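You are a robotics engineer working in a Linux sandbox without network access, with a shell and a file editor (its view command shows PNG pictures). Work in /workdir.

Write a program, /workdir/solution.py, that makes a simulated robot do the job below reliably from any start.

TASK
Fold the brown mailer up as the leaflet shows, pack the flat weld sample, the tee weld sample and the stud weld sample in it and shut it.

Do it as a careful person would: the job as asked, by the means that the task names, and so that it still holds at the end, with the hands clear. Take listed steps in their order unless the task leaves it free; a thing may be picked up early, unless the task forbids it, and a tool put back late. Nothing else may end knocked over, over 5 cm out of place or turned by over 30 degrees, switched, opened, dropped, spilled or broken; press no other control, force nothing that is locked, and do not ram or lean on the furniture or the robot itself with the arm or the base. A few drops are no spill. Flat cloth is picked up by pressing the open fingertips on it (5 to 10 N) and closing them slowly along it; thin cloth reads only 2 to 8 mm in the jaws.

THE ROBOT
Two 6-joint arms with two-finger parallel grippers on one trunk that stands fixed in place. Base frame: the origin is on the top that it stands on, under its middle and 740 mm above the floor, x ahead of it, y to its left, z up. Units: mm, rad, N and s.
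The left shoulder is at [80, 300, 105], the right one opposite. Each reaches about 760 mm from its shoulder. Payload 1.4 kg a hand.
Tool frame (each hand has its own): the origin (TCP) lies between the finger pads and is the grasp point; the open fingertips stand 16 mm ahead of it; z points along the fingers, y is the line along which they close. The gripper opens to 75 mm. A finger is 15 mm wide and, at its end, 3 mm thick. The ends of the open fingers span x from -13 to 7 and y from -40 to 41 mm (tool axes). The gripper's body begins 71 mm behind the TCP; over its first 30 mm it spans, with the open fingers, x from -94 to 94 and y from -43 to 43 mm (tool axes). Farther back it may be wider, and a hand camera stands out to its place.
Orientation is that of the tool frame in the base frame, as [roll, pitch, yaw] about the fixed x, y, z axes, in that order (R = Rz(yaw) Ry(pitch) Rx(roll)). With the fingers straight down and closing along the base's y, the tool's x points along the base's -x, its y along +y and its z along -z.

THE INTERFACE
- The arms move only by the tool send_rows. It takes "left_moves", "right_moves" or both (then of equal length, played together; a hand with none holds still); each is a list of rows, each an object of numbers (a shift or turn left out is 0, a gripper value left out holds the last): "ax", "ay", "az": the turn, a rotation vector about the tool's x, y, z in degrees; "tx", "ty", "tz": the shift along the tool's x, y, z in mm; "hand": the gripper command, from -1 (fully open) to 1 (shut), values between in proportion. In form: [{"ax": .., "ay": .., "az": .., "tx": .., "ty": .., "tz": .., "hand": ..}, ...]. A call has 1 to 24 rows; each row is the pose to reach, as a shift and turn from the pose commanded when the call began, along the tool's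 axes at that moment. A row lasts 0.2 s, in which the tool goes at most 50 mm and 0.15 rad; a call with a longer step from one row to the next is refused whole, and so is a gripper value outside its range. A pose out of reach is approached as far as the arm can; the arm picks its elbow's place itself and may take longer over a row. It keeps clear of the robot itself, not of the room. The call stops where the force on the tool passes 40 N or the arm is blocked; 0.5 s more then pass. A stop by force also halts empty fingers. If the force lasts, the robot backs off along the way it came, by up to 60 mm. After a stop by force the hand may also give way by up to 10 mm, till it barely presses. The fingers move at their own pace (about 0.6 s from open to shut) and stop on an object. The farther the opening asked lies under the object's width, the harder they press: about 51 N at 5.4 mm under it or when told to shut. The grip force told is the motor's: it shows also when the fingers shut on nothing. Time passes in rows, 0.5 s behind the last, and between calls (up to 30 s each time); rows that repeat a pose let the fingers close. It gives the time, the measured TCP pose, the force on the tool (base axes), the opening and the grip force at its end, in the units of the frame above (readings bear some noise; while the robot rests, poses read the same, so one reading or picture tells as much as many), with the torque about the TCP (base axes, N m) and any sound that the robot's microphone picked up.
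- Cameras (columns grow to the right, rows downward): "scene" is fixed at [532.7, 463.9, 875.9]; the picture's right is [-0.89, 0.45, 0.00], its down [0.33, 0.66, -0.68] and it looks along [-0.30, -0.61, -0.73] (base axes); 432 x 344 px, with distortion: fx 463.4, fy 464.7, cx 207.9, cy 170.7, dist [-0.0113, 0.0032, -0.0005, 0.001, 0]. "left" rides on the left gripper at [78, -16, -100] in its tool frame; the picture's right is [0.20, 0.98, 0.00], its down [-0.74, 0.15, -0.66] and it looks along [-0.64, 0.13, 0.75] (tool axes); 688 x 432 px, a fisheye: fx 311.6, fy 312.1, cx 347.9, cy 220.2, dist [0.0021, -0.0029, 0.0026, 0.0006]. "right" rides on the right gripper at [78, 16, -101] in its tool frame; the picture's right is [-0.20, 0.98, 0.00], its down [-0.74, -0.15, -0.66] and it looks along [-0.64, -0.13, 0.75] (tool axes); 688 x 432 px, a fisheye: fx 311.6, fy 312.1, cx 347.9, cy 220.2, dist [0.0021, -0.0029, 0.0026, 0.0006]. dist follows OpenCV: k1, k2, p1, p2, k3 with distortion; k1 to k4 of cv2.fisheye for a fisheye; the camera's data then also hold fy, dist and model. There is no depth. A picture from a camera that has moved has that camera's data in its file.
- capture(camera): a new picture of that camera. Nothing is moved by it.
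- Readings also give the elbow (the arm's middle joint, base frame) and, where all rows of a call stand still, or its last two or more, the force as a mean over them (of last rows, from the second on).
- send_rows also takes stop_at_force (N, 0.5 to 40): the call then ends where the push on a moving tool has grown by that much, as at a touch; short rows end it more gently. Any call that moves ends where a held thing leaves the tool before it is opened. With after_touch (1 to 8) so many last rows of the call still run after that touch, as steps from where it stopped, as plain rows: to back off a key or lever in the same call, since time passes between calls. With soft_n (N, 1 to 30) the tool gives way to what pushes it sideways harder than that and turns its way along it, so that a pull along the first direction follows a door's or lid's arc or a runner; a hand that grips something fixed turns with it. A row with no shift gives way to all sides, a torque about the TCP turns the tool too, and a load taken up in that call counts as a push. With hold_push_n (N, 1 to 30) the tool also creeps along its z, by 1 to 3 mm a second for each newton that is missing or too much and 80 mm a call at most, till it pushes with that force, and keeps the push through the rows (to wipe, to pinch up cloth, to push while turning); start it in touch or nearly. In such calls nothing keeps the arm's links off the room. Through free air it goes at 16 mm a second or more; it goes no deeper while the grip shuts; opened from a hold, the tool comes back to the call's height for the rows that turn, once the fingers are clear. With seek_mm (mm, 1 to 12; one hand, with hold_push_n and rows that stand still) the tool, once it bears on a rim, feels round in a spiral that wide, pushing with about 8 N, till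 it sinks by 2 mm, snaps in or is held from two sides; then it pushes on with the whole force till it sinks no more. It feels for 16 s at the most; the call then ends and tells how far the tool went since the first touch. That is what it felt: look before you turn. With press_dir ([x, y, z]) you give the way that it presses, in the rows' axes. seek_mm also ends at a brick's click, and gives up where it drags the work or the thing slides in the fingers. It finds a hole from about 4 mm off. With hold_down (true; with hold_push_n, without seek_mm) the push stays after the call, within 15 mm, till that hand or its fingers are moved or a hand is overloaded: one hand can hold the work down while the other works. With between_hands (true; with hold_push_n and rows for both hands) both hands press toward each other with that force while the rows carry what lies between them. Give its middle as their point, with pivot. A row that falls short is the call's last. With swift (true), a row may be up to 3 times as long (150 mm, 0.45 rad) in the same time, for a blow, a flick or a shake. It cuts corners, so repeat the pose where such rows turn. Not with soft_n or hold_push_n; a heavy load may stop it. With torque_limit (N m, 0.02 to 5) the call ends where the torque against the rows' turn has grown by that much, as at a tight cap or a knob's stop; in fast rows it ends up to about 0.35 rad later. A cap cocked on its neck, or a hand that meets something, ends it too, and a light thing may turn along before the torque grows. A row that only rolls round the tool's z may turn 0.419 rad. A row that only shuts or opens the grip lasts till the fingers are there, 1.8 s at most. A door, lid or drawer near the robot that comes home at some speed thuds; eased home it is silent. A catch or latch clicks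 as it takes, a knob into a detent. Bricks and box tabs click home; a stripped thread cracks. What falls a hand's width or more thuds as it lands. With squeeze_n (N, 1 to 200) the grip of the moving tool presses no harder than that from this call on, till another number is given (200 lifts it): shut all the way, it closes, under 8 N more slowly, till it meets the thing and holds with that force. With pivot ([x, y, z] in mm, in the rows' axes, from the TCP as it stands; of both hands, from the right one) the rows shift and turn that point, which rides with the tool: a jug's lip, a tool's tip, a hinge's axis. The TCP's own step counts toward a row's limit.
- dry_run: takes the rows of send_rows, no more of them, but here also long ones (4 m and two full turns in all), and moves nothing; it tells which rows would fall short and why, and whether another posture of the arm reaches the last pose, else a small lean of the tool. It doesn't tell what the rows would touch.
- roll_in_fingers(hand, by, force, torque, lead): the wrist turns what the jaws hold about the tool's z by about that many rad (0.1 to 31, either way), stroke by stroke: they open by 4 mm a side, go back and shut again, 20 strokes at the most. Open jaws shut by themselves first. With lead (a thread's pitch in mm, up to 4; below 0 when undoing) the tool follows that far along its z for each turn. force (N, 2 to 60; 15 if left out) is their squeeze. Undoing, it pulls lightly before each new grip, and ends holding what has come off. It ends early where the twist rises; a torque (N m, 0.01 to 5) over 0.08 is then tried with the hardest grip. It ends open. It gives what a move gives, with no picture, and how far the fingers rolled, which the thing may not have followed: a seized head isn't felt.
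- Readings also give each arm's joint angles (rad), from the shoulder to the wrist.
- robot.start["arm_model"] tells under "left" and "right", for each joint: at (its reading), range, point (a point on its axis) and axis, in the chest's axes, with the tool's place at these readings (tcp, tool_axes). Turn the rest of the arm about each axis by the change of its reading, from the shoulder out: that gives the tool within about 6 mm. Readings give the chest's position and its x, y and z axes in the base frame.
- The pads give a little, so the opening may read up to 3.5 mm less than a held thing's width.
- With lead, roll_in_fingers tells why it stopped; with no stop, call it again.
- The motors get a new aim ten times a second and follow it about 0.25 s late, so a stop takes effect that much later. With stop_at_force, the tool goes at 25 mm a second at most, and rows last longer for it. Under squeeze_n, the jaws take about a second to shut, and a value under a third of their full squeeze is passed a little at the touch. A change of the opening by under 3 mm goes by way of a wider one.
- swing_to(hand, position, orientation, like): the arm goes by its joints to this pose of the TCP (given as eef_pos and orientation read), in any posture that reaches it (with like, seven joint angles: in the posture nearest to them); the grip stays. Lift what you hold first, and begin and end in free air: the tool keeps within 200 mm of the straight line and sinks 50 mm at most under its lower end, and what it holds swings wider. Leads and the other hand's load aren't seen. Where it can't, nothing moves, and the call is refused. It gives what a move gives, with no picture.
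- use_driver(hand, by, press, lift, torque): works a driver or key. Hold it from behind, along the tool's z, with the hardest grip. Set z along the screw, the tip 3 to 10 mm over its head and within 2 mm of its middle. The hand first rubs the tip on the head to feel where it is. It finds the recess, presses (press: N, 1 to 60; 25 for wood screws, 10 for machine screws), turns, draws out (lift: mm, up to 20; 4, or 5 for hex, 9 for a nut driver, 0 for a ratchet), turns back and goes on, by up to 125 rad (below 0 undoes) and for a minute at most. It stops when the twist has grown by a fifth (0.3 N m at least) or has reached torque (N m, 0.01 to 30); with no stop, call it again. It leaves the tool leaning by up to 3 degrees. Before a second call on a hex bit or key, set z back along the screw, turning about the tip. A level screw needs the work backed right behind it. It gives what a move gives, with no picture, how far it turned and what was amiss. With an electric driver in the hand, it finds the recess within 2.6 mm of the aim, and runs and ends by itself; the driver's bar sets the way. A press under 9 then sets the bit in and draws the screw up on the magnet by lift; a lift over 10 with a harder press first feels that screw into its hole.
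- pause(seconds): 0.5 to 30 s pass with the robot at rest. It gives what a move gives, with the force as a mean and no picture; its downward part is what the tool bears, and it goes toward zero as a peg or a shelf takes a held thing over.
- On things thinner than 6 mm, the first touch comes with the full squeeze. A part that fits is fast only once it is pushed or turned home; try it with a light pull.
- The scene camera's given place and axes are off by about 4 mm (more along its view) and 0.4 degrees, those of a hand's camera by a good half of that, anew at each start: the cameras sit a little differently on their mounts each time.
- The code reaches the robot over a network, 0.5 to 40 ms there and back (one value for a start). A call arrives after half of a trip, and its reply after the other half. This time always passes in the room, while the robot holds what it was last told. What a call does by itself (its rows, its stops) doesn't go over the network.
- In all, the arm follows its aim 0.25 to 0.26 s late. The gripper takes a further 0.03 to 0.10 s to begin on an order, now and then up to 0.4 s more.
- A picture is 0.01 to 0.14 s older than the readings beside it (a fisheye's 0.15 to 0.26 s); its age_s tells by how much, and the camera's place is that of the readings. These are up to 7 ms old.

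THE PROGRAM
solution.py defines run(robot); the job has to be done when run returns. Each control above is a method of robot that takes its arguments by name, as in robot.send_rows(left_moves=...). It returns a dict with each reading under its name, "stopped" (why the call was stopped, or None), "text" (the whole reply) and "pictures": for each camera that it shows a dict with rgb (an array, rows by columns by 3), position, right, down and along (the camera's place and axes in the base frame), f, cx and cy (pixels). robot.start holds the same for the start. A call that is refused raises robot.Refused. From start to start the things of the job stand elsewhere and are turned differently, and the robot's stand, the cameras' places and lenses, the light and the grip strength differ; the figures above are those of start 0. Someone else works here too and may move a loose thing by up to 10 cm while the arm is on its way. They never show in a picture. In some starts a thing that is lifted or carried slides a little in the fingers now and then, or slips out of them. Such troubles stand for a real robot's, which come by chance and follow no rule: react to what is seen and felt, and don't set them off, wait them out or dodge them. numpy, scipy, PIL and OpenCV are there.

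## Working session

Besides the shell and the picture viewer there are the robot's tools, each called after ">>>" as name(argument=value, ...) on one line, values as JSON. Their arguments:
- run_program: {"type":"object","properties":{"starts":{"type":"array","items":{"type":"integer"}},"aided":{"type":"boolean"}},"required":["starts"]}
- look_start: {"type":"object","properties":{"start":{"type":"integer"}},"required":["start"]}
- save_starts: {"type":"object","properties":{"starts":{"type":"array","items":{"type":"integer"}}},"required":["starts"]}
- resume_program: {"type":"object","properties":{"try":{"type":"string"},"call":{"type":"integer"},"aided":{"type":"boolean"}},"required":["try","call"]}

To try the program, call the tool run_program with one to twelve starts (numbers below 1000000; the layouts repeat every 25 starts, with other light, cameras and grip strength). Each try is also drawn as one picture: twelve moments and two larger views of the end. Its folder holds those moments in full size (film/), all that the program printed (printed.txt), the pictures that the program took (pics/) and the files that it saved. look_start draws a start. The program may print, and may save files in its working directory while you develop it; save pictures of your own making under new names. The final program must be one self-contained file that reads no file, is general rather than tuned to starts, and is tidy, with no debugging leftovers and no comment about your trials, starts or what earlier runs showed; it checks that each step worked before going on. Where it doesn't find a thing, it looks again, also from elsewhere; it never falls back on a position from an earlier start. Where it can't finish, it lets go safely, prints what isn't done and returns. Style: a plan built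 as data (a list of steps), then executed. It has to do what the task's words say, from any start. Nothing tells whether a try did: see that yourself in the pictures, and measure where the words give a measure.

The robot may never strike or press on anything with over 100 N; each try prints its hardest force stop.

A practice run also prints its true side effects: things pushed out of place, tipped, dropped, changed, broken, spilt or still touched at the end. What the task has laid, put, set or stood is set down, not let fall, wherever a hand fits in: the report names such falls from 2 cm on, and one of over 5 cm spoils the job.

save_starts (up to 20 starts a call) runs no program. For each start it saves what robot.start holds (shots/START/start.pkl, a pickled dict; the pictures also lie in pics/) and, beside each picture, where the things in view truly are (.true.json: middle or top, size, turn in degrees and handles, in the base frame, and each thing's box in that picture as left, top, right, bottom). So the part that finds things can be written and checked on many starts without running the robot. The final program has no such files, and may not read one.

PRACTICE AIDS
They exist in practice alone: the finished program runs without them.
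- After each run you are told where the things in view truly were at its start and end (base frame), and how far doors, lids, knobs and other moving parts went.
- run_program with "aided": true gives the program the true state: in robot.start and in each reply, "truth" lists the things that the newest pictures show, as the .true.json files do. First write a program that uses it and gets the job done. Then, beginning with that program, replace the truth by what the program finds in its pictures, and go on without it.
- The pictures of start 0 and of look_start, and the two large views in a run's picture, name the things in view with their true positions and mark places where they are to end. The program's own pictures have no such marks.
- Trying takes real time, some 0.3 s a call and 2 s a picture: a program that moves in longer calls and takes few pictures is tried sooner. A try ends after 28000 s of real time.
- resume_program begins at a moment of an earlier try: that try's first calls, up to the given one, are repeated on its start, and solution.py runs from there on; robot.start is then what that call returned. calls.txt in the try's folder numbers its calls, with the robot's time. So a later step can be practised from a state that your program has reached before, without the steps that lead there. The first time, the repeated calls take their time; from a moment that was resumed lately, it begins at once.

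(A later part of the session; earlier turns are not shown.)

View /tmp/m.png

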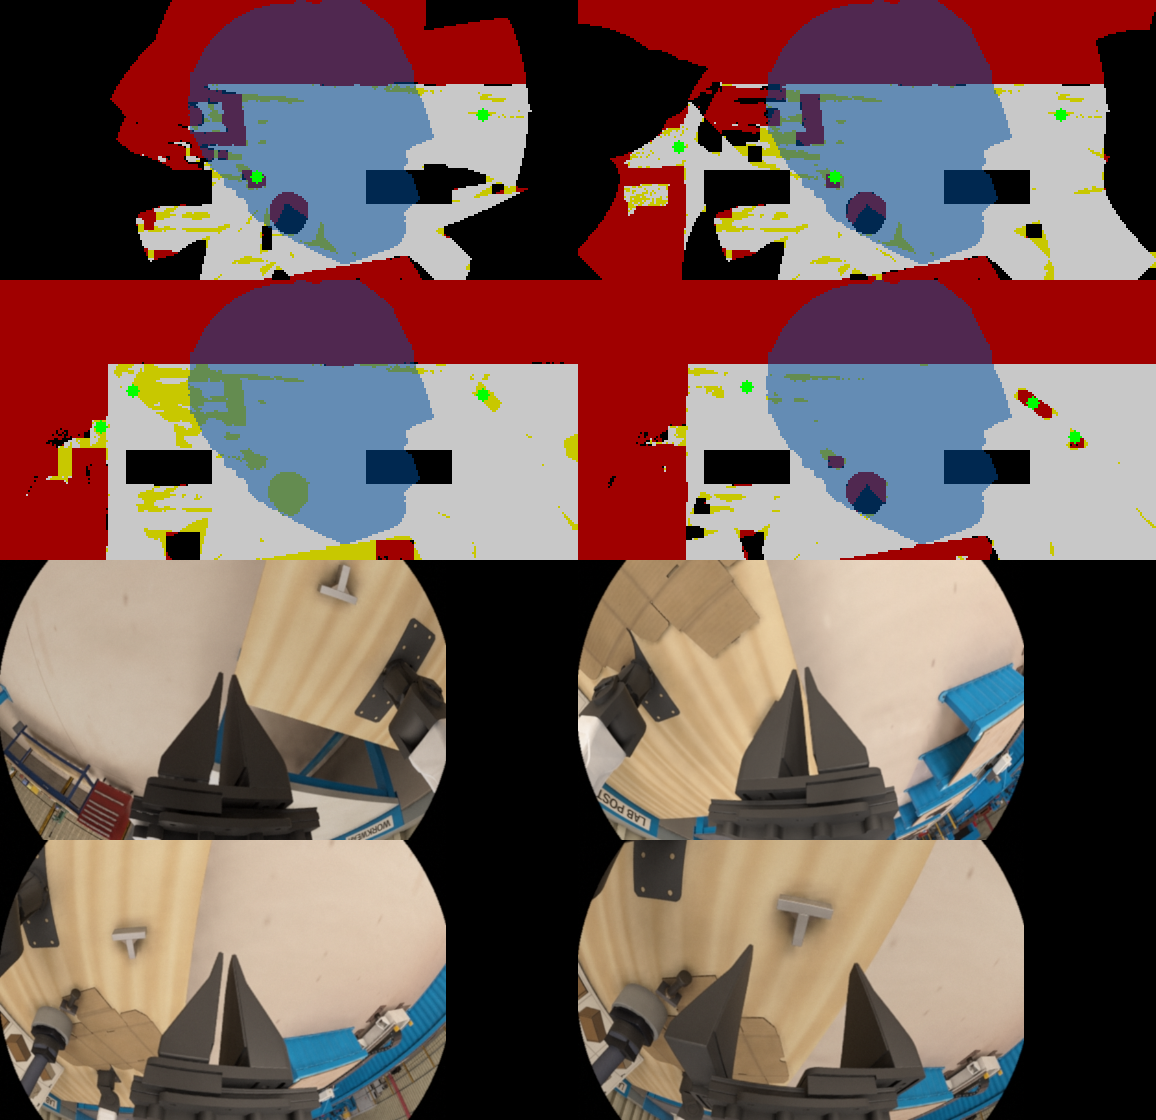

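```bash
cd /workdir && wc -l src/*.py && cat src/g_job.py
```

```text
    98 src/a_geom.py
    92 src/b_box.py
   153 src/c_arm.py
   226 src/d_rig.py
    71 src/e_view.py
   110 src/e_z_samples.py
   482 src/f_eyes.py
   602 src/g_job.py
   206 src/h_pack.py
   121 src/i_shut.py
    56 src/y_plan.py
  2217 total

# ---------------------------------------------------------------- folding

# Places (x, y, turn) at which both arms reach the mailer for each part of the work.
FOR_FLAPS, FOR_FIRST_SIDE, FOR_SECOND_SIDE = (270, 0, 90), (268, -20, 232), (268, -30, 303)
FOR_PACKING, FOR_TUCK, FOR_LID = (268, 0, 270), (264, -170, 270), (240, 0, 290)
# The (angle, spread) of a side's outer wall, top and inner wall after they have been let go.
UNPRESSED, SPRUNG, LOOSE = ((52, 8), (4, 3), (30, 4.1)), ((52, 4.1), (48, 3), (66, 8)), ((88, 2), (62, 3), (72, 6))
ROLLED, SEATED = ((90, 1), (80, 2), (100, 2)), ((90, 1), (91, 2), (88, 2))
# The lid after it has been let go: sprung open, shut, or ajar with the tuck flap inside.
LID_CASES = [{"lid": lid, "tuck": tuck, "back": back} for lid, tuck, back in (
    ((40, 9), (74, 5.5), (86, 3)), ((89, 2), (88, 2), (90, 1)), ((70, 3), (98, 2), (90, 1)))]
# (how far the arm is swung outward, how far the hand is turned outward)
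LOOKOUTS = (0, 90), (0, -90), (45, 70), (80, 0), (-45, -70), (60, -45), (0, 0), (-45, 45), (-80, 0)
# name: (creases, length, how far inside the crease the card is pinned, where along it that may be, the hand's lean)
FLAPS = {"front": (["front"], 61, 11, (25, -25, 50, -50), 0)}
for side, sign in (("+", 1), ("-", -1)):
    FLAPS |= {"back ear" + side: (["back ear" + side], 48, 12, (-5 * sign, -sign), 0),
              "inner" + side: (["top" + side, "inner" + side], 59.3, 2, [32 * sign], -16 * sign)}


def astride(crease, at, tilt, width, inside):
    """The inner fingertip on the parent panel by a crease, the jaws spanning the flap, tilted over it."""
    return crease @ shift(-inside, at, CARD / 2) @ fold(tilt) @ pose((width / 2, 0, 0), -UP, ALONG)


def clasp(crease, at, angle, radius):
    """The jaws about a flap, pointing at its crease."""
    return crease @ shift(0, at, 0) @ fold(angle) @ pose((radius, 0, 0), (-1, 0, 0), ALONG)


def path(here, goal):
    """Frames on the way from one place on the table to another."""
    way = np.r_[np.subtract(goal, here)[:2], wrap(goal[2] - here[2])]
    return [planar(*(here + way * part)) for part in np.linspace(0, 1, 7)]


def lookout(arm, bearing, roll):
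    """A pose high over the table, with the arm swung and the hand turned by these angles."""
    ahead = apply(turn(UP, bearing), AHEAD)
    return pose(arm.foot + 260 * ahead + 160 * UP, 0.2 * ahead - UP, -apply(turn(UP, roll), ahead))


def on_ridge(mailer, side, outer, top, inner, tilt):
    """The closed fingertips flat on the crease above a side's inner wall, the hand tilted outward."""
    sign = int(side + "1")
    wall = mailer.but({"outer" + side: outer, "top" + side: top, "inner" + side: inner}).flap("inner" + side)
    out, _, up = (mailer.crease("outer" + side) @ fold(-tilt) @ turn((1, 0, 0), 5 * sign))[:3, :3].T
    return pose(apply(wall, (6.5, -8 * sign, -CARD / 2)) + 5.5 * out, -up, -out)


def on_side(side):
    """The closed fingertips on top of a rolled side, in the mailer's frame."""
    out = int(side + "1") * AHEAD
    return pose(82 * out + (0, -8, 63), 0.03 * out - UP, -out)


def over_side(mailer, side, outer, bend, depth=34):
    """The jaws over a side whose two walls are bent against each other, leaning clear of the lid; and their opening."""
    wall = mailer.but({"outer" + side: outer, "top" + side: bend / 2, "inner" + side: bend / 2}).flap("inner" + side)
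    tilt = 90 - max(bend, 90) / 2
    out, _, up = (mailer.crease("outer" + side) @ fold(-tilt))[:3, :3].T
    finger, width = apply(wall, (depth, (depth / 2 - 23) * int(side + "1"), -CARD / 2)), 9 + 2 * depth * sind(tilt)
    return pose(finger + out * width / 2, -up, -mailer.frame[:3, 1]) @ turn(ALONG, -33), width


def curl(crease, angle, radius, lean, facing, behind):
    """One fingertip pushes a flap round, the other is some way behind its parent panel; and the jaws' opening."""
    x, _, z = apply(fold(angle), (radius, 0, -CARD / 2))
    pad = z - np.clip((90 - angle) / 10, 0, 3)
    width = max(pad, 10) + CARD + behind
    point = (x + 5.5 * abs(sind(lean)), 0, pad - width / 2)
    return crease @ pose(point, (-cosd(lean), sind(lean), 0), facing * np.sign(lean) * ALONG), width


def on_lid(mailer, sign, back, lid, slant, radius, width, behind=0):
    """The rear fingertip on the lid's back, which it meets at a slant, the hand leaning aside; and the jaws' opening."""
    frame = mailer.but({"back": back, "lid": lid}).flap("lid") @ shift(radius, 0, -CARD / 2) @ fold(-slant)
    return frame @ pose((2.7, -20 * sign, width / 2 - behind), (-cosd(30), sign * sind(30), 0), sign * ALONG), width


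def over_lid(mailer, sign, back, lid, slant, tuck=121):
    """The jaws astride the lid's front crease, the front fingertip holding the tuck flap at an angle."""
    reach, behind = 33 - slant / 9, np.interp(tuck, (95, 112), (15, 0))
    up, _, front = apply(fold(slant + tuck), (reach, 0, -CARD / 2)) - apply(fold(slant), (0, 0, -CARD / 2))
    drop = -up / cosd(slant)
    return on_lid(mailer, sign, back, lid, slant, LID - drop, front + drop * sind(slant) + behind, behind)


class Job:
    def __init__(self, robot):
        self.rig = Rig(robot)
        self.eyes = Eyes(self.rig)
        self.eyes.state[PART["place"]] = 300, 0, 0
        self.lookouts = [(hand, bearing * out, roll * out) for bearing, roll in LOOKOUTS
                         for hand, out in zip(HANDS, (1, -1))]
        self.picked_at, self.last_seen, self.barred = None, {}, set()

    @property
    def mailer(self):
        return self.eyes.mailer

    def see(self, hand):
        """Looks at the mailer from where a hand stands, else from farther back and with the fixed camera."""
        rig, eyes, here = self.rig, self.eyes, self.rig.arms[hand].goal
        if eyes.look(hand):
            return
        rig.move(hand, [here @ shift(z=-45)], push=rig.push[hand], rest=1)
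        eyes.disturb(8, 4)
        eyes.loosen([name for name, angle in self.mailer.angles.items() if angle > 10 or name == "lid"], 4.1)
        if not (eyes.look(hand) or eyes.look("scene") and eyes.look(hand)):
            raise Trouble("the mailer isn't where it was")

    def approach(self, hand, where, width=None, blind=False, **options):
        """Goes to a pose near the mailer and looks, until the pose that follows from the look is at hand."""
        rig = self.rig
        for _ in range(3):
            rig.travel(hand, where(), width, **options)
            (self.eyes.look if blind else self.see)(hand)
            mm, degrees = apart(rig.arms[hand].goal, where())
            if mm < 25 and degrees < 12:
                return
        rig.travel(hand, where(), width, **options)

    def visit(self, hand, tip):
        """Takes a hand with shut jaws to a pose high over the table."""
        self.rig.make_way(hand, [tip])
        self.rig.travel(hand, tip, 6, over=150)
        return hand

    def look_around(self):
        """Takes the hands to one place after another from which they see the table. Yields the hand each time."""
        for _ in list(self.lookouts):
            hand, bearing, roll = self.lookouts.pop(0)
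            self.lookouts.append((hand, bearing, roll))
            tip = lookout(self.rig.arms[hand], bearing, roll)
            if self.rig.room(hand, [tip], ()) > 8:
                yield self.visit(hand, tip)

    def look_near(self, place):
        """Takes the hands to where they see most of the table around a place. Yields the hand each time."""
        rig, start, options = self.rig, self.rig.robot.start, []
        points = apply(planar(*place), [(r * cosd(a), r * sind(a), 10) for r in (40, 110) for a in range(0, 360, 20)])
        for hand, arm in rig.arms.items():
            view = View(start["pictures"][hand])
            mount = inverse(Arm(start, hand).tcp @ FINGERTIP) @ view.given
            for tip in (lookout(arm, bearing, roll) for bearing in range(-100, 101, 20) for roll in (0, 90, -90)):
                if distance(tip[:2, 3], place) < 330 and rig.room(hand, [tip], ()) > 8:
                    camera, blockers = tip @ mount, np.vstack([POLE, arm.spheres(arm.readings_for(tip)[0], 6)])
                    pixels = view.pixels(apply(inverse(camera), points))
                    shown = (np.abs(pixels - view.middle) < (260, 190)).all(1) & ~shadowed(blockers, camera[:3, 3], points)
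                    options.append((shown / np.linalg.norm(points - camera[:3, 3], axis=1) ** 2, hand, tip))
        wanted = np.ones(len(points))
        for _ in options[:4]:
            shown, hand, tip = options.pop(np.argmax([option[0] @ wanted for option in options]))
            wanted[shown > 0] /= 5
            yield self.visit(hand, tip)

    def find_mailer(self):
        eyes = self.eyes
        for hand in HANDS:
            eyes.see_fingers(View(self.rig.robot.start["pictures"][hand]), hand)
        cameras = chain(["scene"], (camera for hand in self.look_around() for camera in ("scene", hand)))
        if not any(eyes.locate(eyes.take(camera), camera, 480, 180) for camera in cameras):
            raise Trouble("the mailer isn't to be seen")
        eyes.tell_arms()

    def circle(self, hand):
        """Looks at the mailer from one side after another. Yields each time whether it was recognised."""
        rig, foot = self.rig, self.rig.arms[hand].foot
        for roll, tilt, back in ((0, 8, 70), (80, 12, 60), (0, 35, 200), (-80, 12, 60)):
            aim = apply(self.mailer.frame, (0, 40, 0))
            ahead = unit(aim - foot)
            facing = apply(turn(UP, roll), ahead)
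            away = aim - back * facing - foot
            reaches = sorted(range(220, 500, 40), key=lambda reach: abs(reach - np.linalg.norm(away)))
            tips = (pose(foot + unit(away) * reach + 130 * UP, ahead * sind(lean) - UP * cosd(lean), -facing)
                    for reach in reaches for lean in (tilt, tilt + 12))
            tip = next((tip for tip in tips if rig.room(hand, [tip], (), 75) > 12), None)
            if tip is not None:
                rig.make_way(hand, [tip])
                rig.travel(hand, tip, 75, over=120)
                yield self.eyes.look(hand)

    def survey(self, hand):
        """Looks at the mailer from several sides, which shows how far the arm's readings are off."""
        for seen in self.circle(hand):
            if seen:
                self.eyes.note_table()
        if self.eyes.unaimed(hand):
            raise Trouble("the %s hand's camera doesn't show the mailer" % hand)

    def let_go(self, hand):
        """Ends a hand's push and its grip, and draws it back and up."""
        rig, arm = self.rig, self.rig.arms[hand]
        if len(arm.load):
            rig.travel(hand, shift(z=12) @ self.picked_at, over=48)
            rig.move(hand, [self.picked_at], mm=4, rest=2)
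            arm.load = POLE[:0]
        if arm.gripping:
            rig.move(hand, [arm.goal])
            rig.grip(hand, arm.width + 24)
            rig.move(hand, [arm.goal @ shift(z=-55)])
        rig.rise(hand, OVER)
        self.eyes.disturb(2, 1)

    def recover(self, creases):
        """Lets go and looks at the mailer anew, taking little for granted about these creases."""
        for hand in sorted(HANDS, key=lambda hand: self.rig.push[hand].any()):
            self.let_go(hand)
        self.eyes.disturb(8, 4)
        self.eyes.loosen(creases, 18)
        self.eyes.look("scene")
        for hand in HANDS:
            any(self.circle(hand))

    def stand_clear(self):
        """Takes both hands away from the work."""
        for hand in sorted(HANDS, key=lambda hand: self.rig.push[hand].any()):
            self.let_go(hand)
        for hand, arm in self.rig.arms.items():
            self.rig.travel(hand, arm.aside(10), 75, over=150)

    def drag(self, goal, slack=12):
        """Takes the mailer to a place by its front wall, unless it is there. Gives whether it did."""
        for attempt in range(4):
            here = self.mailer.place
            way = np.r_[np.subtract(goal, here)[:2], wrap(goal[2] - here[2])]
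            if max(np.hypot(*way[:2]), 3 * abs(way[2])) < (max(slack, 24) if attempt else slack):
                return attempt > 0
            hand = self.take_by_front(here + way / 2 if abs(way[2]) > 115 else goal)
            self.rig.grip(hand, 50)
            self.rig.rise(hand, 90)
            self.see(hand)
        raise Trouble("the mailer doesn't follow the hand")

    def take_by_front(self, goal, hands=HANDS, spots=(25, -25, 48, -48)):
        """Grips the front wall and takes the mailer to a place. Gives the hand, which holds on."""
        rig, places = self.rig, path(self.mailer.place, goal)
        holds = {at: clasp(CREASE["front"], at, 90, 38) for at in spots}
        hand, at, flip = rig.choose({at: [place @ hold for place in places] for at, hold in holds.items()}, hands)
        rig.make_way(hand, [place @ holds[at] @ flip for place in places], self.swept(places))
        self.approach(hand, lambda: shift(z=50) @ self.mailer.frame @ holds[at] @ flip, 60)
        places = path(self.mailer.place, goal)
        radius = self.grab(hand, self.mailer.crease("front") @ shift(y=at), flip, self.mailer.angles["front"], 61)
        if not 1 < rig.arms[hand].width < 4.5:
            raise Trouble("the %s hand has missed the front wall" % hand)
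        hold = clasp(CREASE["front"], at, 90, radius) @ flip
        before = rig.arms[hand].tip()
        rig.move(hand, [shift(z=2) @ place @ hold for place in places[1:]] + [places[-1] @ hold], mm=22, degrees=5,
                 rest=1)
        self.eyes.carried(rig.arms[hand].tip() @ inverse(before))
        self.eyes.tell_arms()
        return hand

    def hold_front(self, hand, goal):
        """Takes the mailer to a place by its front wall and holds it down there."""
        self.take_by_front(goal, [hand], [48 * self.rig.arms[hand].side])
        self.rig.move(hand, [self.rig.arms[hand].tip()], push=-14 * UP, rest=1)

    def raise_flap(self, name, wanted, place=None, hands=HANDS):
        """Prises a flat flap up with one hand and creases it, so that it stands by itself."""
        rig, (names, length, inside, spots, lean) = self.rig, FLAPS[name]
        ends, hand = (151, 143, 132, 120) if wanted > 32 else (90,), None

        def bent():
            return sum(self.mailer.angles[n] for n in names)

        for attempt in range(8):
            if bent() > wanted:
                return
            if place and self.drag(place, 22) or not hand:
                crease = self.mailer.crease(name)
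                ways = {(at, end): [tip @ turn(ALONG, lean) for tip in (
                    astride(crease, at, -3, 75, inside), astride(crease, at, 46, 55, inside),
                    clasp(crease, at, 90, length - 20), clasp(crease, at, end, length - 20))]
< truncated lines 290-327 >
...ig.move(hand, [at(tilt, arm.width)], push=down, degrees=3)
            if arm.width < shut + 4:
                break
        else:
            rig.wait(6)
        rig.move(hand, [arm.goal], push=0.4 * down)
        widths = np.linspace(arm.width, 75, int((75 - arm.width) / 4) + 2)[1:]
        rig.move(hand, [at(tilt, width) for width in widths], widths, push=0.4 * down, rest=1, squeeze_n=200)
        rig.move(hand, [shift(z=15) @ at(tilt, 75)])
        return 0.6 * (angle + tilt) - 3

    def grab(self, hand, crease, flip, angle, length):
        """Closes the rising jaws on a slanting flap's end, which stands it up. Gives the radius of the grip."""
        rig, arm, angle = self.rig, self.rig.arms[hand], min(angle, 88)

        def at(slant, overlap):
            tip = length * sind(slant) - overlap
            middle = (tip * cosd(slant) / sind(slant) + length * cosd(slant)) / 2
            return crease @ pose((middle, 0, tip), -UP, ALONG) @ flip

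        height = max(4, length * sind(angle) - 22)
        slants = np.linspace(angle, 90, 60)
        spans = 2.5 + (length * sind(slants) - height) * cosd(slants) / sind(slants)
        overlap = length * sind(angle) - height
        rig.move(hand, [shift(z=overlap + 8) @ at(angle, overlap), at(angle, overlap)],
                 np.clip(spans[0] + 24, 42, 75), rest=1)
        width = rig.grip(hand, max(0, spans[0] - 9), 9)
        slant = slants[np.abs(spans - width).argmin()]
        overlap = min(26, length * sind(slant) - height)
        widths = np.linspace(max(width, 3), 3, int(width / 3.5) + 2)[1:]
        tips = [at(np.degrees(np.arctan2(overlap, width - 3)), overlap) for width in widths]
        rig.move(hand, tips, np.maximum(widths - 5, 0), mm=8, squeeze_n=16)
        for _ in range(3):
            if not 3.4 < rig.grip(hand, 0) < 12:
                break
            rig.move(hand, [shift(z=3) @ arm.goal], rest=1)
            overlap -= 3
        return length - overlap

    def overfold(self, hand, crease, flip, angle, length, end):
        """Folds a flap far over between the jaws and holds it till its crease has set. Gives the likely set."""
        rig = self.rig
        radius = self.grab(hand, crease, flip, angle, length)
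        caught = 1.2 < rig.arms[hand].width < 3.9
        if caught:
            arc = [clasp(crease, 0, a, radius) @ flip for a in np.linspace(90, end, 5)]
            rig.move(hand, arc[1:], degrees=5.1)
            rig.wait(14)
            rig.move(hand, arc[-2::-1], degrees=7.7)
        rig.grip(hand, 50)
        rig.rise(hand, length + 15)
        return 0.58 * end if caught else angle + 5

    def pin(self, hand, side):
        """Holds the mailer down with a hand's closed fingertips on a flat side."""
        rig, out = self.rig, int(side + "1") * AHEAD
        spot = pose(128 * out + (0, 20, CARD + 2), -UP * cosd(28) - out * sind(28), out)
        rig.rise(other(hand), OVER)
        rig.make_way(hand, [self.mailer.frame @ spot])
        self.approach(hand, lambda: shift(z=90) @ self.mailer.frame @ spot, 0)
        rig.move(hand, [shift(z=14) @ self.mailer.frame @ spot], rest=1)
        rig.settle(hand)
        rig.move(hand, [shift(z=3) @ self.mailer.frame @ spot], mm=8)
        rig.move(hand, [self.mailer.frame @ spot], push=-22 * UP, mm=4, rest=1)

    def take_hold(self, hand, hold, width, name, thickness=CARD, **options):
        """Comes in along the fingers and grips a panel, at a pose that is worked out anew after a look."""
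        rig = self.rig
        rig.make_way(hand, [hold()])
        self.approach(hand, lambda: hold() @ shift(z=-60), width, **options)
        rig.move(hand, [hold() @ shift(z=-32)], rest=1)
        rig.settle(hand)
        rig.move(hand, [hold()], mm=16, rest=1)
        if not -2 < rig.grip(hand, 0) - thickness < 3:
            raise Trouble("the %s hand has missed the %s" % (hand, name))

    def ear_hold(self, wall, side, lean, facing, angles):
        """The jaws about an ear, leaning away from its wall."""
        mailer = self.mailer.but(angles)
        ear, up = mailer.flap(wall + " ear" + side), mailer.flap(wall)[:3, 0]
        out = ear[:3, 0]
        point = ear[:3, 3] + (27 * out if wall == "back" else 31 * out + 9 * up)
        return pose(point, -up * cosd(lean) - out * sind(lean), facing * out)

    def fold_ear(self, hand, side):
        """Grips a front ear from above and turns it in far enough to stay square to its wall."""
        rig, name = self.rig, "front ear" + side

        def hold(angle=None):
            return self.ear_hold("front", side, 22, 1, {name: max(0, self.mailer.angles[name]) if angle is None else angle})

        if self.mailer.angles[name] > 76:
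            return
        self.drag(FOR_FLAPS, 20)
        self.pin(other(hand), OPPOSITE[side])
        self.take_hold(hand, hold, 50, name)
        rig.move(hand, [hold(angle) for angle in np.linspace(max(0, self.mailer.angles[name]), 153, 10)[1:]], degrees=7.7)
        rig.wait(14)
        rig.move(hand, [hold(angle) for angle in np.linspace(153, 92, 5)[1:]], degrees=7.7, rest=1)
        rig.grip(hand, 24)
        self.eyes.expect(name, 88, 12)
        self.eyes.loosen(["front"], 2)
        rig.rise(hand, 110)
        self.let_go(other(hand))
        self.see(hand)
        if self.mailer.angles[name] < 76:
            raise Trouble("the %s doesn't stay in" % name)

    def bear_down(self, hand, side, tip, force):
        """Holds the mailer down by a grip at one side, with a twist that keeps the other side on the table."""
        twisted = turn(self.mailer.frame[:3, 1], -3 * int(side + "1"), tip[:3, 3]) @ tip
        self.rig.move(hand, [twisted], push=-force * UP, rest=1)

    def hold_back(self, hand, side):
        """Stands the back wall up by an ear and holds the mailer down with it."""
        rig, name = self.rig, "back ear" + side

        def hold(*angles):
            return self.ear_hold("back", side, 45, 1, dict(zip(("back", name), angles)))

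        rig.make_way(hand, [hold(angle, 88) for angle in (0, 45, 90)])
        self.take_hold(hand, hold, 40, name)
        rig.move(hand, [hold(angle, 88) for angle in np.linspace(self.mailer.angles["back"], 88, 8)[1:]], push=-6 * UP,
                 degrees=5)
        self.bear_down(hand, side, hold(87, 76), 16)
        self.eyes.expect("back", 87, 3)
        self.eyes.expect(name, 77, 3)
        self.eyes.disturb(4, 3)
        self.eyes.tell_arms()

    def side_at(self, side, outer, inner):
        """The inner wall's frame, for the outer wall's angle and the fold between the two."""
        return self.mailer.but({"outer" + side: outer, "top" + side: 0, "inner" + side: inner}).flap("inner" + side)

    def hoist(self, hand, side):
        """Grips a side's raised edge and stands the outer wall against the ears."""
        rig, name, at = self.rig, "inner" + side, -10 * int(side + "1")
        flip = turn(UP, 180 * (side == "+")) @ turn(ALONG, -28)
        names, length = FLAPS[name][:2]
        self.approach(hand, lambda: shift(z=80) @ astride(self.mailer.crease("top" + side), at, 0, 75, 0) @ flip, 75)
        rig.settle(hand)
        angle = sum(self.mailer.angles[n] for n in names)
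        crease = self.mailer.but(dict.fromkeys(names, 0)).crease(name) @ shift(y=at)
        grip = clasp(np.eye(4), at, 0, self.grab(hand, crease, flip, angle, length)) @ flip
        if not 1.2 < rig.arms[hand].width < 3.9:
            raise Trouble("the %s hand has missed the side" % hand)
        rig.move(hand, [self.side_at(side, a, 90 - 1.08 * a) @ grip for a in (15, 30, 50, 65, 78)],
                 push=-2 * crease[:3, 0], mm=12)
        rig.wait(6)
        rig.move(hand, [self.side_at(side, a, 90 - 1.08 * a) @ grip for a in (63, 48)], mm=15)
        self.eyes.expect("outer" + side, 43)
        self.eyes.expect(name, 36, 7)
        self.eyes.disturb(2, 2)
        rig.grip(hand, 50)
        rig.move(hand, [rig.arms[hand].goal @ shift(z=-50)])

    def press_ridge(self, hand, side):
        """Pushes a side upright with the closed fingertips and bears down on it, which folds its narrow top."""
        rig, mailer = self.rig, self.mailer
        out = mailer.crease("outer" + side)[:3, 0]
        outer, bent, inner = (mailer.angles[name + side] for name in ("outer", "top", "inner"))
        raising = [shift(z=4.5 * sind(a)) @ on_ridge(mailer, side, a, bent, min(inner, 52 - bent), 38)
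                   for a in np.linspace(outer, 90, 5)]
        rig.travel(hand, shift(*(22 * out)) @ raising[0], 0, over=135)
        rig.settle(hand)
        rig.move(hand, raising, mm=10, rest=1)
        rig.settle(hand)
        for above, top, tilt, down, inward in ((4.5, 2, 30, 2, 2), (0, 2, 28, 6, 2), (0, 7, 24, 12, 5), (0, 25, 20, 17, 7),
                                               (0, 45, 16, 19, 7), (0, 65, 12, 20, 5), (0, 80, 8, 22, 4), (0, 86, 4, 24, 3)):
            tip = shift(z=above) @ on_ridge(mailer, side, 90, max(top, bent), 90 - tilt - max(top, bent), tilt)
            rig.move(hand, [tip], push=-inward * out - down * UP, degrees=4, rest=1)
        rig.wait(8)
        rig.move(hand, [shift(z=10) @ tip, shift(*(30 * out + 60 * UP)) @ tip])
        self.expect_side(side, ((52, 5), (50, 4.1), (inner + 3, 5)), UNPRESSED)
        self.eyes.loosen(["back ear" + side, "front ear" + side], 3)
        self.eyes.disturb(2, 1)

    def expect_side(self, side, *cases):
        self.eyes.expect_either(*(dict(zip(("outer" + side, "top" + side, "inner" + side), case)) for case in cases))

    def stroke(self, hand, squeeze):
        """Slides the lightly shut jaws down a side, which draws its inner wall down. Gives whether its walls have met."""
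        rig, arm = self.rig, self.rig.arms[hand]
        if rig.grip(hand, 0, squeeze) < 11.5:
            rig.move(hand, [shift(z=-6) @ arm.goal], push=-21 * UP, mm=2, rest=2)
        met = 6 < rig.grip(hand, 0) < 14
        rig.wait(4 if met else 0.5)
        rig.move(hand, [arm.tip()])
        rig.grip(hand, arm.width + 6)
        return met

    def roll_in(self, hand, side):
        """Closes the jaws over a side, which rolls its inner wall in, and lets them slide down till its tab clicks."""
        rig, mailer, arm = self.rig, self.mailer, self.rig.arms[hand]
        out = mailer.crease("outer" + side)[:3, 0]
        outer, bend = mailer.angles["outer" + side], mailer.angles["top" + side] + mailer.angles["inner" + side]

        def close(bends, depths):
            ways = [over_side(mailer, side, 90, *values) for values in np.broadcast(bends, depths)]
            rig.move(hand, *zip(*ways), mm=10, rest=1)

        lifting = [over_side(mailer, side, *angles) for angles in np.linspace((outer, min(bend, 90)), (89, 92), 3)]
        rig.travel(hand, shift(*(12 * out + 15 * UP)) @ lifting[0][0], lifting[0][1], over=135)
        rig.settle(hand)
        rig.move(hand, *zip(*lifting), mm=10, rest=1)
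        close((100, 110, 120), (35, 41, 47))
        met, depth = False, 50
        for squeeze in (7, 10, 7, 12, 7, 10):
            if not met:
                close([134], depth)
                rig.settle(hand)
                close((143, 151, 158, 165, 170), np.linspace(depth, 50, 7)[1:-1])
            close([174], 50)
            met, depth = self.stroke(hand, squeeze), 57
            if "click" in rig.sounds:
                break
        close((172, 150, 130), (50, 45, 34))
        rig.move(hand, [arm.goal @ shift(z=-65)])
        if "click" in rig.sounds:
            self.expect_side(side, ROLLED)
        else:
            rig.travel(hand, shift(z=45) @ mailer.frame @ on_side(side), 60, over=110)
            self.expect_side(side, SPRUNG, LOOSE, ROLLED if met else UNPRESSED)
        for wall in ("back", "front"):
            self.eyes.expect(wall + " ear" + side, 90, 2)
        self.eyes.disturb(3, 2)

    def hold_side(self, hand, side, goal):
        """Takes the mailer to a place by a rolled side and holds it down there."""
        rig, arm = self.rig, self.rig.arms[hand]
        self.take_hold(hand, lambda: over_side(self.mailer, side, 90, 180, 42)[0], 34, "side", 3 * CARD, over=110)
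        places = path(self.mailer.place, goal)
        hold = inverse(places[0]) @ arm.goal
        rig.make_way(hand, [place @ hold for place in places], self.swept(places))
        before = arm.tip()
        rig.move(hand, [shift(z=1.5) @ place @ hold for place in places], mm=22, degrees=5, rest=1)
        self.eyes.carried(arm.tip() @ inverse(before), 3, 1.5)
        self.eyes.tell_arms()
        self.bear_down(hand, side, places[-1] @ hold, 14)

    def seat(self, hand, side):
        """Bears down on a rolled side with the closed fingertips, so that its tab goes into the slot."""
        rig, spot = self.rig, self.mailer.frame @ on_side(side)
        rig.make_way(hand, [spot])
        rig.travel(hand, shift(z=20) @ spot, 0, over=110)
        rig.settle(hand)
        rig.move(hand, [shift(z=4) @ spot], mm=8)
        for force in (10, 18, 26):
            rig.move(hand, [spot], push=-force * UP, mm=2, rest=2)
        rig.rise(hand, 108, 60)
        self.expect_side(side, *[SEATED] if "click" in rig.sounds else [SPRUNG, LOOSE, SEATED])

    def rolled(self, side):
        return self.mailer.angles["outer" + side] > 84 and self.mailer.angles["inner" + side] > 85

    def fold_side(self, hand, side):
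        """Stands a side up against the ears, rolls its inner wall in and presses it down till its tab clicks."""
        rig, holder = self.rig, other(hand)
        rig.sounds.clear()
        if self.rolled(OPPOSITE[side]):
            self.hold_side(holder, OPPOSITE[side], FOR_SECOND_SIDE)
        elif not self.rolled(side):
            self.drag(FOR_FIRST_SIDE)
            self.hold_back(holder, OPPOSITE[side])
        stage = None
        for _ in range(10):
            flat, seating = self.mailer.angles["outer" + side] < 30, self.rolled(side)
            pressed = stage == self.press_ridge and self.mailer.angles["top" + side] > 30
            stage = self.seat if seating else self.hoist if flat else self.roll_in if pressed else self.press_ridge
            try:
                stage(hand, side)
                self.see(hand)
            except Trouble as trouble:
                print("Working at a side: %s." % trouble)
                self.let_go(hand)
            if seating and self.rolled(side):
                break
        else:
            raise Trouble("the side doesn't stay rolled in")
        if "click" not in rig.sounds:
            print("The %s hand heard no click from its side's tab." % hand)
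        self.let_go(holder)
        self.eyes.expect("back", 83, 3)
        self.see(hand)

    def swept(self, places):
        """The points that the mailer's tall parts pass, as spheres."""
        tall = apply(inverse(self.mailer.frame), [point for point in outline(self.mailer) if point[2] > 40])[::4]
        return np.vstack([np.c_[apply(place, tall), np.zeros(len(tall))] for place in places])
```

```bash
cd /workdir && diff /tmp/src_064/g_job.py src/g_job.py; cat dev/ed.py; cat dev/mk2
```

```text
8c8
< SPRUNG, LOOSE = ((52, 4.1), (48, 3), (66, 8)), ((88, 2), (62, 3), (72, 6))
---
> UNPRESSED, SPRUNG, LOOSE = ((52, 8), (4, 3), (30, 4.1)), ((52, 4.1), (48, 3), (66, 8)), ((88, 2), (62, 3), (72, 6))
475c475,476
<         raising = [on_ridge(mailer, side, a, bent, min(inner, 52 - bent), 38) for a in np.linspace(outer, 90, 5)]
---
>         raising = [shift(z=4.5 * sind(a)) @ on_ridge(mailer, side, a, bent, min(inner, 52 - bent), 38)
>                    for a in np.linspace(outer, 90, 5)]
480,482c481,483
<         for top, tilt, down, inward in ((2, 30, 6, 2), (7, 24, 12, 5), (25, 20, 17, 7), (45, 16, 19, 7),
<                                         (65, 12, 20, 5), (80, 8, 22, 4), (86, 4, 24, 3)):
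<             tip = on_ridge(mailer, side, 90, max(top, bent), 90 - tilt - max(top, bent), tilt)
---
>         for above, top, tilt, down, inward in ((4.5, 2, 30, 2, 2), (0, 2, 28, 6, 2), (0, 7, 24, 12, 5), (0, 25, 20, 17, 7),
>                                                (0, 45, 16, 19, 7), (0, 65, 12, 20, 5), (0, 80, 8, 22, 4), (0, 86, 4, 24, 3)):
>             tip = shift(z=above) @ on_ridge(mailer, side, 90, max(top, bent), 90 - tilt - max(top, bent), tilt)
486c487
<         self.eyes.expect("outer" + side, 52, 5)
---
>         self.expect_side(side, ((52, 5), (50, 4.1), (inner + 3, 5)), UNPRESSED)
488,489d488
<         self.eyes.expect("top" + side, 50, 4.1)
<         self.eyes.loosen(["inner" + side], 4)
500c499
<         met = rig.grip(hand, 0) < 14
---
>         met = 6 < rig.grip(hand, 0) < 14
537c536
<             self.expect_side(side, SPRUNG, LOOSE, ROLLED)
---
>             self.expect_side(side, SPRUNG, LOOSE, ROLLED if met else UNPRESSED)
581c580,581
<             flat, pressed, seating = self.mailer.angles["outer" + side] < 30, stage == self.press_ridge, self.rolled(side)
---
>             flat, seating = self.mailer.angles["outer" + side] < 30, self.rolled(side)
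>             pressed = stage == self.press_ridge and self.mailer.angles["top" + side] > 30
def sub(f,a,b):
    f='/workdir/src/'+f; s=open(f).read(); assert s.count(a)==1,(f,a,s.count(a)); open(f,'w').write(s.replace(a,b))
def cut(f,a,b,new):
    f='/workdir/src/'+f; s=open(f).read(); i=s.index(a); j=s.index(b,i) if b else len(s); open(f,'w').write(s[:i]+new+s[j:])
#!/bin/bash
# mk2 [cheat] < experiment : solution.py = src + dev tail + experiment
cd /workdir; cat src/[a-y]_*.py dev/devtail.py $([ -n "$1" ] && echo dev/cheat.py) - > solution.py; python3 -m py_compile solution.py
```

```bash
cd /workdir && sed -n 285,330p src/g_job.py; cat src/h_pack.py
```

```text
                self.eyes.loosen(names[:-1], 3)
            else:
                guess = self.overfold(hand, crease, flip, bent(), length, end)
            self.eyes.expect(name, guess, 8 if guess < 60 else 14)
            if name == "front" and guess > 70:
                for ear in ("front ear+", "front ear-"):
                    self.eyes.expect(ear, -12, 5)
            self.eyes.disturb(5, 1.5)
            rig.move(hand, [shift(z=45 + 0.5 * guess) @ astride(crease, 0, 0, 75, 5) @ flip], 75)
            self.see(hand)
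        raise Trouble("the %s doesn't stay up" % name)

    def prise(self, hand, crease, flip, angle, length, inside):
        """One finger pins the card by the crease and the other lifts the flap's edge. Gives the likely set."""
        rig, arm, down = self.rig, self.rig.arms[hand], -19 * UP
        reach = length * cosd(angle)
        inside = min(inside, 69.5 - reach)
        opening = min(75, reach + inside + 7)

        def at(tilt, width):
            return astride(crease, 0, tilt, width, inside) @ flip

        rig.move(hand, [shift(z=10 + length * sind(angle)) @ at(-3, opening)], opening, rest=1)
        rig.settle(hand)
        rig.move(hand, [shift(z=3) @ at(-3, opening)], mm=8)
        rig.move(hand, [at(-3, opening)], push=down, mm=4, rest=1)
        shut = reach - 18
        rig.grip(hand, shut, 14 if angle < 12 else 10)
        for tilt in (20, 33, 46) if angle < 12 else (25, 46):
            rig.move(hand, [at(tilt, arm.width)], push=down, degrees=3)
            if arm.width < shut + 4:
                break
        else:
            rig.wait(6)
        rig.move(hand, [arm.goal], push=0.4 * down)
        widths = np.linspace(arm.width, 75, int((75 - arm.width) / 4) + 2)[1:]
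        rig.move(hand, [at(tilt, width) for width in widths], widths, push=0.4 * down, rest=1, squeeze_n=200)
        rig.move(hand, [shift(z=15) @ at(tilt, 75)])
        return 0.6 * (angle + tilt) - 3

    def grab(self, hand, crease, flip, angle, length):
        """Closes the rising jaws on a slanting flap's end, which stands it up. Gives the radius of the grip."""
        rig, arm, angle = self.rig, self.rig.arms[hand], min(angle, 88)

        def at(slant, overlap):
            tip = length * sind(slant) - overlap

    def find_sample(self, name):
        """Where a sample lies on the table, within reach. Looks around for it if that isn't known."""
        eyes = self.eyes
        lookouts = chain(self.look_near(self.last_seen[name]) if name in self.last_seen else [], self.look_around())
        while True:
            place = eyes.sample(name)
            if eyes.sample(ON_END.get(name)) is not None:
                self.tip_over(name)
            elif place is None:
                hand = next(lookouts, None)
                if not hand:
                    raise Trouble("the %s sample isn't to be seen" % name)
                eyes.glance(hand)
                eyes.note_table()
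            elif any(self.best_grasp(hand, name)[0] < HOPELESS for hand in HANDS):
                return place
            else:
                eyes.sightings[name] = [seen for seen in eyes.sightings[name] if distance(seen[1], place) > 30]

    def tip_over(self, name):
        """Lays a sample that stands on end down again, with a push of the closed fingertips against its upper part."""
        rig, eyes = self.rig, self.eyes
        place = self.last_seen[name] = eyes.sample(ON_END[name])
        frames = sorted((planar(*place), planar(*place) @ HALF_TURN), key=lambda frame: -eyes.free(apply(frame, 60 * AHEAD)))
        ways = dict(enumerate([frame @ pose((x, 0, 32), -UP, ALONG) for x in (-38, 22)] for frame in frames))
        eyes.sightings[name], eyes.sightings[ON_END[name]] = [], []
        hand, way, flip = rig.choose(ways, touched=())
        first, last = (tip @ flip for tip in ways[way])
        rig.make_way(hand, [first, last])
        rig.travel(hand, first, 0)
        rig.settle(hand)
        rig.move(hand, [last], mm=6, rest=1)
        rig.rise(hand, OVER)

    def best_grasp(self, hand, name):
        """How awkward a sample is for a hand, and the values of the least awkward grasp."""
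        arm, place, (across, _, spots) = self.rig.arms[hand], self.eyes.sample(name), SAMPLES[name]
        best = np.inf, None
        for along, lean, roll, half in product(spots, (0, 12, 25, 38), (0, 8, -8, 16, -16, 28, -28), (0, 180)):
            values = lean, roll, half, along
            cost = lean + 1.2 * abs(roll) + min(roll ** 2 / 12, 30) + abs(along - spots[0])
            if cost - 2 < min(best[0], HOPELESS) and (hand, name, values) not in self.barred:
                tip = planar(*place) @ grasp(name, *values)
                room = self.rig.room(hand, [tip, tip @ shift(z=-50)], (), across + 34)
                cost += 4 * max(0, 14 - room) - 0.02 * min(room, 60)
                cost += 2 * max(0, 50 - clearance(arm.spheres(arm.readings_for(tip)[0]), POLE[3:]))
                best = min(best, (cost, values))
        return best[0] + 0.1 * max(0, distance(place, arm.foot) - 420), best[1]

    def sight(self, hand, name, place):
        """Takes a close look at a sample. Gives its place, or None, and how far that is from the given one."""
        self.eyes.glance(hand)
        fit, seen = self.eyes.samples_in(self.eyes.plan(place, 220, 5)).get(name, (0, None))
        return (seen, max(distance(seen, place), abs(wrap(seen[2] - place[2], 180)))) if fit > 0.5 else (None, np.inf)

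    def pick(self, hand, name):
        """Grips a sample from above and lifts it. Gives the fingertips' pose in the sample's frame."""
        rig, arm, (across, weight, _), doubted = self.rig, self.rig.arms[hand], SAMPLES[name], False
        for _ in range(5):
            place = self.last_seen[name] = self.find_sample(name)
            cost, values = self.best_grasp(hand, name)
            if cost > min(HOPELESS, self.best_grasp(other(hand), name)[0] + 60):
                raise Trouble("the %s hand has no room at the %s sample" % (hand, name))
            tip = planar(*place) @ grasp(name, *values)
            rig.make_way(hand, [tip])
            rig.travel(hand, tip @ shift(z=-70), 70)
            seen, off = self.sight(hand, name, place)
            self.eyes.sightings[name] = [] if seen is None else [(1, seen)]
            if off < 20:
                lean, roll, half, along = values
                if abs(wrap(seen[2] - place[2])) > 90:
                    half, along = half + 180, along if name == "tee" else -along
                tip = self.picked_at = planar(*seen) @ grasp(name, lean, roll, half, along)
                rig.move(hand, [tip @ shift(z=-28)], across + 34, rest=1)
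                rig.settle(hand)
                if doubted or self.sight(hand, name, seen)[1] < 9:
                    break
                doubted = True
        else:
            raise Trouble("the %s sample isn't where it was seen" % name)
        if rig.move(hand, [tip], mm=12, rest=1) and apart(arm.tip(), tip)[0] > 8:
            self.barred.add((hand, name, values))
            raise Trouble("the %s hand was stopped over the %s sample" % (hand, name))
        rig.grip(hand, 0)
        self.check_grip(hand, name)
        arm.load = np.array([(x, 0, 11, 16) for x in (-40, -16, 8, 32)], float)
        rig.move(hand, [shift(z=20) @ tip], push=weight * UP, mm=10)
        return grasp(name, lean, roll * (name == "stud" and abs(roll) > 10), half, along)

    def check_grip(self, hand, name):
        arm = self.rig.arms[hand]
        if abs(arm.width - SAMPLES[name][0] + 1) > 3.5:
            arm.load = POLE[:0]
            self.eyes.sightings.update({shape: [] for shape in SOLIDS if shape.startswith(name)})
            raise Trouble("the %s sample isn't in the %s hand" % (name, hand))

    def set_down(self, hand, name, goal):
        """Lowers the sample in a hand till the fingertips are at a pose, and lets go of it."""
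        rig, (across, weight, _) = self.rig, SAMPLES[name]
        self.check_grip(hand, name)
        rig.settle(hand)
        rig.move(hand, [shift(z=10) @ goal], push=weight * UP, mm=14, rest=1)
        rig.settle(hand)
        self.check_grip(hand, name)
        rig.move(hand, [goal], mm=3, rest=2)
        rig.arms[hand].load = POLE[:0]
        rig.grip(hand, across + 8)
        rig.move(hand, [goal @ shift(z=-25), goal @ shift(z=-85)], mm=14)

    def in_the_way(self, points):
        """Which points of the table the hands or the flat blank will pass over while it is folded."""
        taken = np.linalg.norm(points[..., :2] - FOR_FLAPS[:2], axis=-1) < 250
        for place in path(self.mailer.place, FOR_FLAPS) + path(FOR_FLAPS, FOR_FIRST_SIDE):
            flat = apply(inverse(place), points)[..., :2]
            for hull in HULLS.values():
                taken |= (flat @ hull[:, :2].T + hull[:, 2]).max(-1) < 32
        return taken

    def free_spot(self, hand, name, hold):
        """A place on bare table and out of the way where a hand can set a sample down; or None."""
        rig, eyes, (x, y, _) = self.rig, self.eyes, self.rig.arms[hand].foot
        spots = np.array([(x + reach * cosd(bearing), y + reach * sind(bearing), bearing + yaw)
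                          for reach in range(170, 380, 15) for bearing in range(-90, 91, 5) for yaw in (0, 90)])
        points = np.array([footprint(name, spot) for spot in spots])
        room = eyes.free(points).min(1)
        for known in (footprint(k, eyes.sample(k)) for k in SAMPLES if k != name and eyes.sample(k) is not None):
            room = np.minimum(room, np.linalg.norm(points[:, :, None] - known, axis=3).min((1, 2)) - 22)
        cost = (0.02 * np.linalg.norm(spots[:, :2] - eyes.sample(name)[:2], axis=1) - np.minimum(room, 26)
                + 0.04 * np.abs(np.hypot(spots[:, 0] - x, spots[:, 1] - y) - 270)
                - 0.06 * np.linalg.norm(spots[:, :2] - FOR_FLAPS[:2], axis=1).clip(0, 400))
        usable = (room > 12) & ~self.in_the_way(points).any(1)
        for spot in spots[usable][np.argsort(cost[usable])[:40]]:
            rooms = [min(rig.room(hand, [planar(*spot) @ turn(UP, half) @ tip], (), 60)
                         for tip in (hold, pose(hold[:3, 3], -UP, hold[:3, 0]))) for half in (0, 180)]
            if max(rooms) > 15:
                return (*spot[:2], spot[2] + 180 * np.argmax(rooms))
        return None

    def set_aside(self, name):
        """Moves a sample to a place where it is out of the way and easy to take."""
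        rig, eyes, lookouts = self.rig, self.eyes, self.look_around()
        grasps = sorted((*self.best_grasp(hand, name), hand) for hand in HANDS)
        while True:
            spots = [(hand, self.free_spot(hand, name, grasp(name, values[0], 0, *values[2:])))
                     for cost, values, hand in grasps if cost < min(HOPELESS, grasps[0][0] + 45)]
            hand, spot = next(((hand, spot) for hand, spot in spots if spot), (None, None))
            if spot:
                break
            hand = next(lookouts, None)
            if not hand:
                raise Trouble("there is no free place for the %s sample" % name)
            eyes.glance(hand)
            eyes.note_table()
        hold = self.pick(hand, name)
        spot = self.free_spot(hand, name, hold) or spot
        rig.make_way(hand, [planar(*spot) @ hold])
        rig.travel(hand, shift(z=40) @ planar(*spot) @ hold, over=48, push=SAMPLES[name][1] * UP)
        self.set_down(hand, name, planar(*spot) @ hold)
        eyes.sightings[name] = [(1, spot)]
        eyes.disturb(2, 1)

    def clear_away(self, name):
        """Sets a sample aside if it lies where the mailer is to be folded, or where it is awkward to take."""
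        if (self.in_the_way(footprint(name, self.find_sample(name))).any()
                or min(self.best_grasp(hand, name)[0] for hand in HANDS) > 10):
            self.set_aside(name)

    def lies_inside(self, name):
        """Looks into the mailer from both ends for a sample that is no longer on the table."""
        for hand, arm in self.rig.arms.items():
            above = pose((0, -15, 95), -UP, arm.side * AHEAD)
            self.rig.make_way(hand, [self.mailer.frame @ above])
            self.approach(hand, lambda: self.mailer.frame @ above, 60, over=100)
            place = self.eyes.sample_inside(name)
            if place is not None:
                self.eyes.packed[name] = place
                return True
        return False

    def pack(self, name, x, y, roll):
        """Lays a sample on the mailer's floor, x toward the hand that brought the tee or brings this one."""
        rig, eyes = self.rig, self.eyes
        self.drag(FOR_PACKING, 18)
        if eyes.sample(name) is None and self.lies_inside(name):
            return
        self.find_sample(name)
        if min(self.best_grasp(hand, name)[0] for hand in HANDS) > 24:
            self.set_aside(name)
        hand = min(HANDS, key=lambda hand: self.best_grasp(hand, name)[0])
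        side = rig.arms[hand].side
        x *= np.sign(eyes.packed["tee"][0]) if "tee" in eyes.packed else side
        hold = self.pick(hand, name)
        hold = turn(UP, 180 * (hold[0, 0] * side < 0)) @ hold

        def goal():
            return self.mailer.frame @ shift(x, y - 15, CARD) @ turn(AHEAD, roll) @ shift(y=15) @ hold

        rig.make_way(hand, [goal()])
        self.approach(hand, lambda: goal() @ shift(z=-85), over=100, push=SAMPLES[name][1] * UP)
        self.set_down(hand, name, goal())
        eyes.sightings[name] = []
        self.see(hand)
        if eyes.sample_inside(name) is None:
            print("The %s sample was set down in the mailer, but the picture doesn't show it clearly." % name)
        eyes.packed[name] = (x, y, 0) if eyes.sample_inside(name) is None else eyes.sample_inside(name)
```

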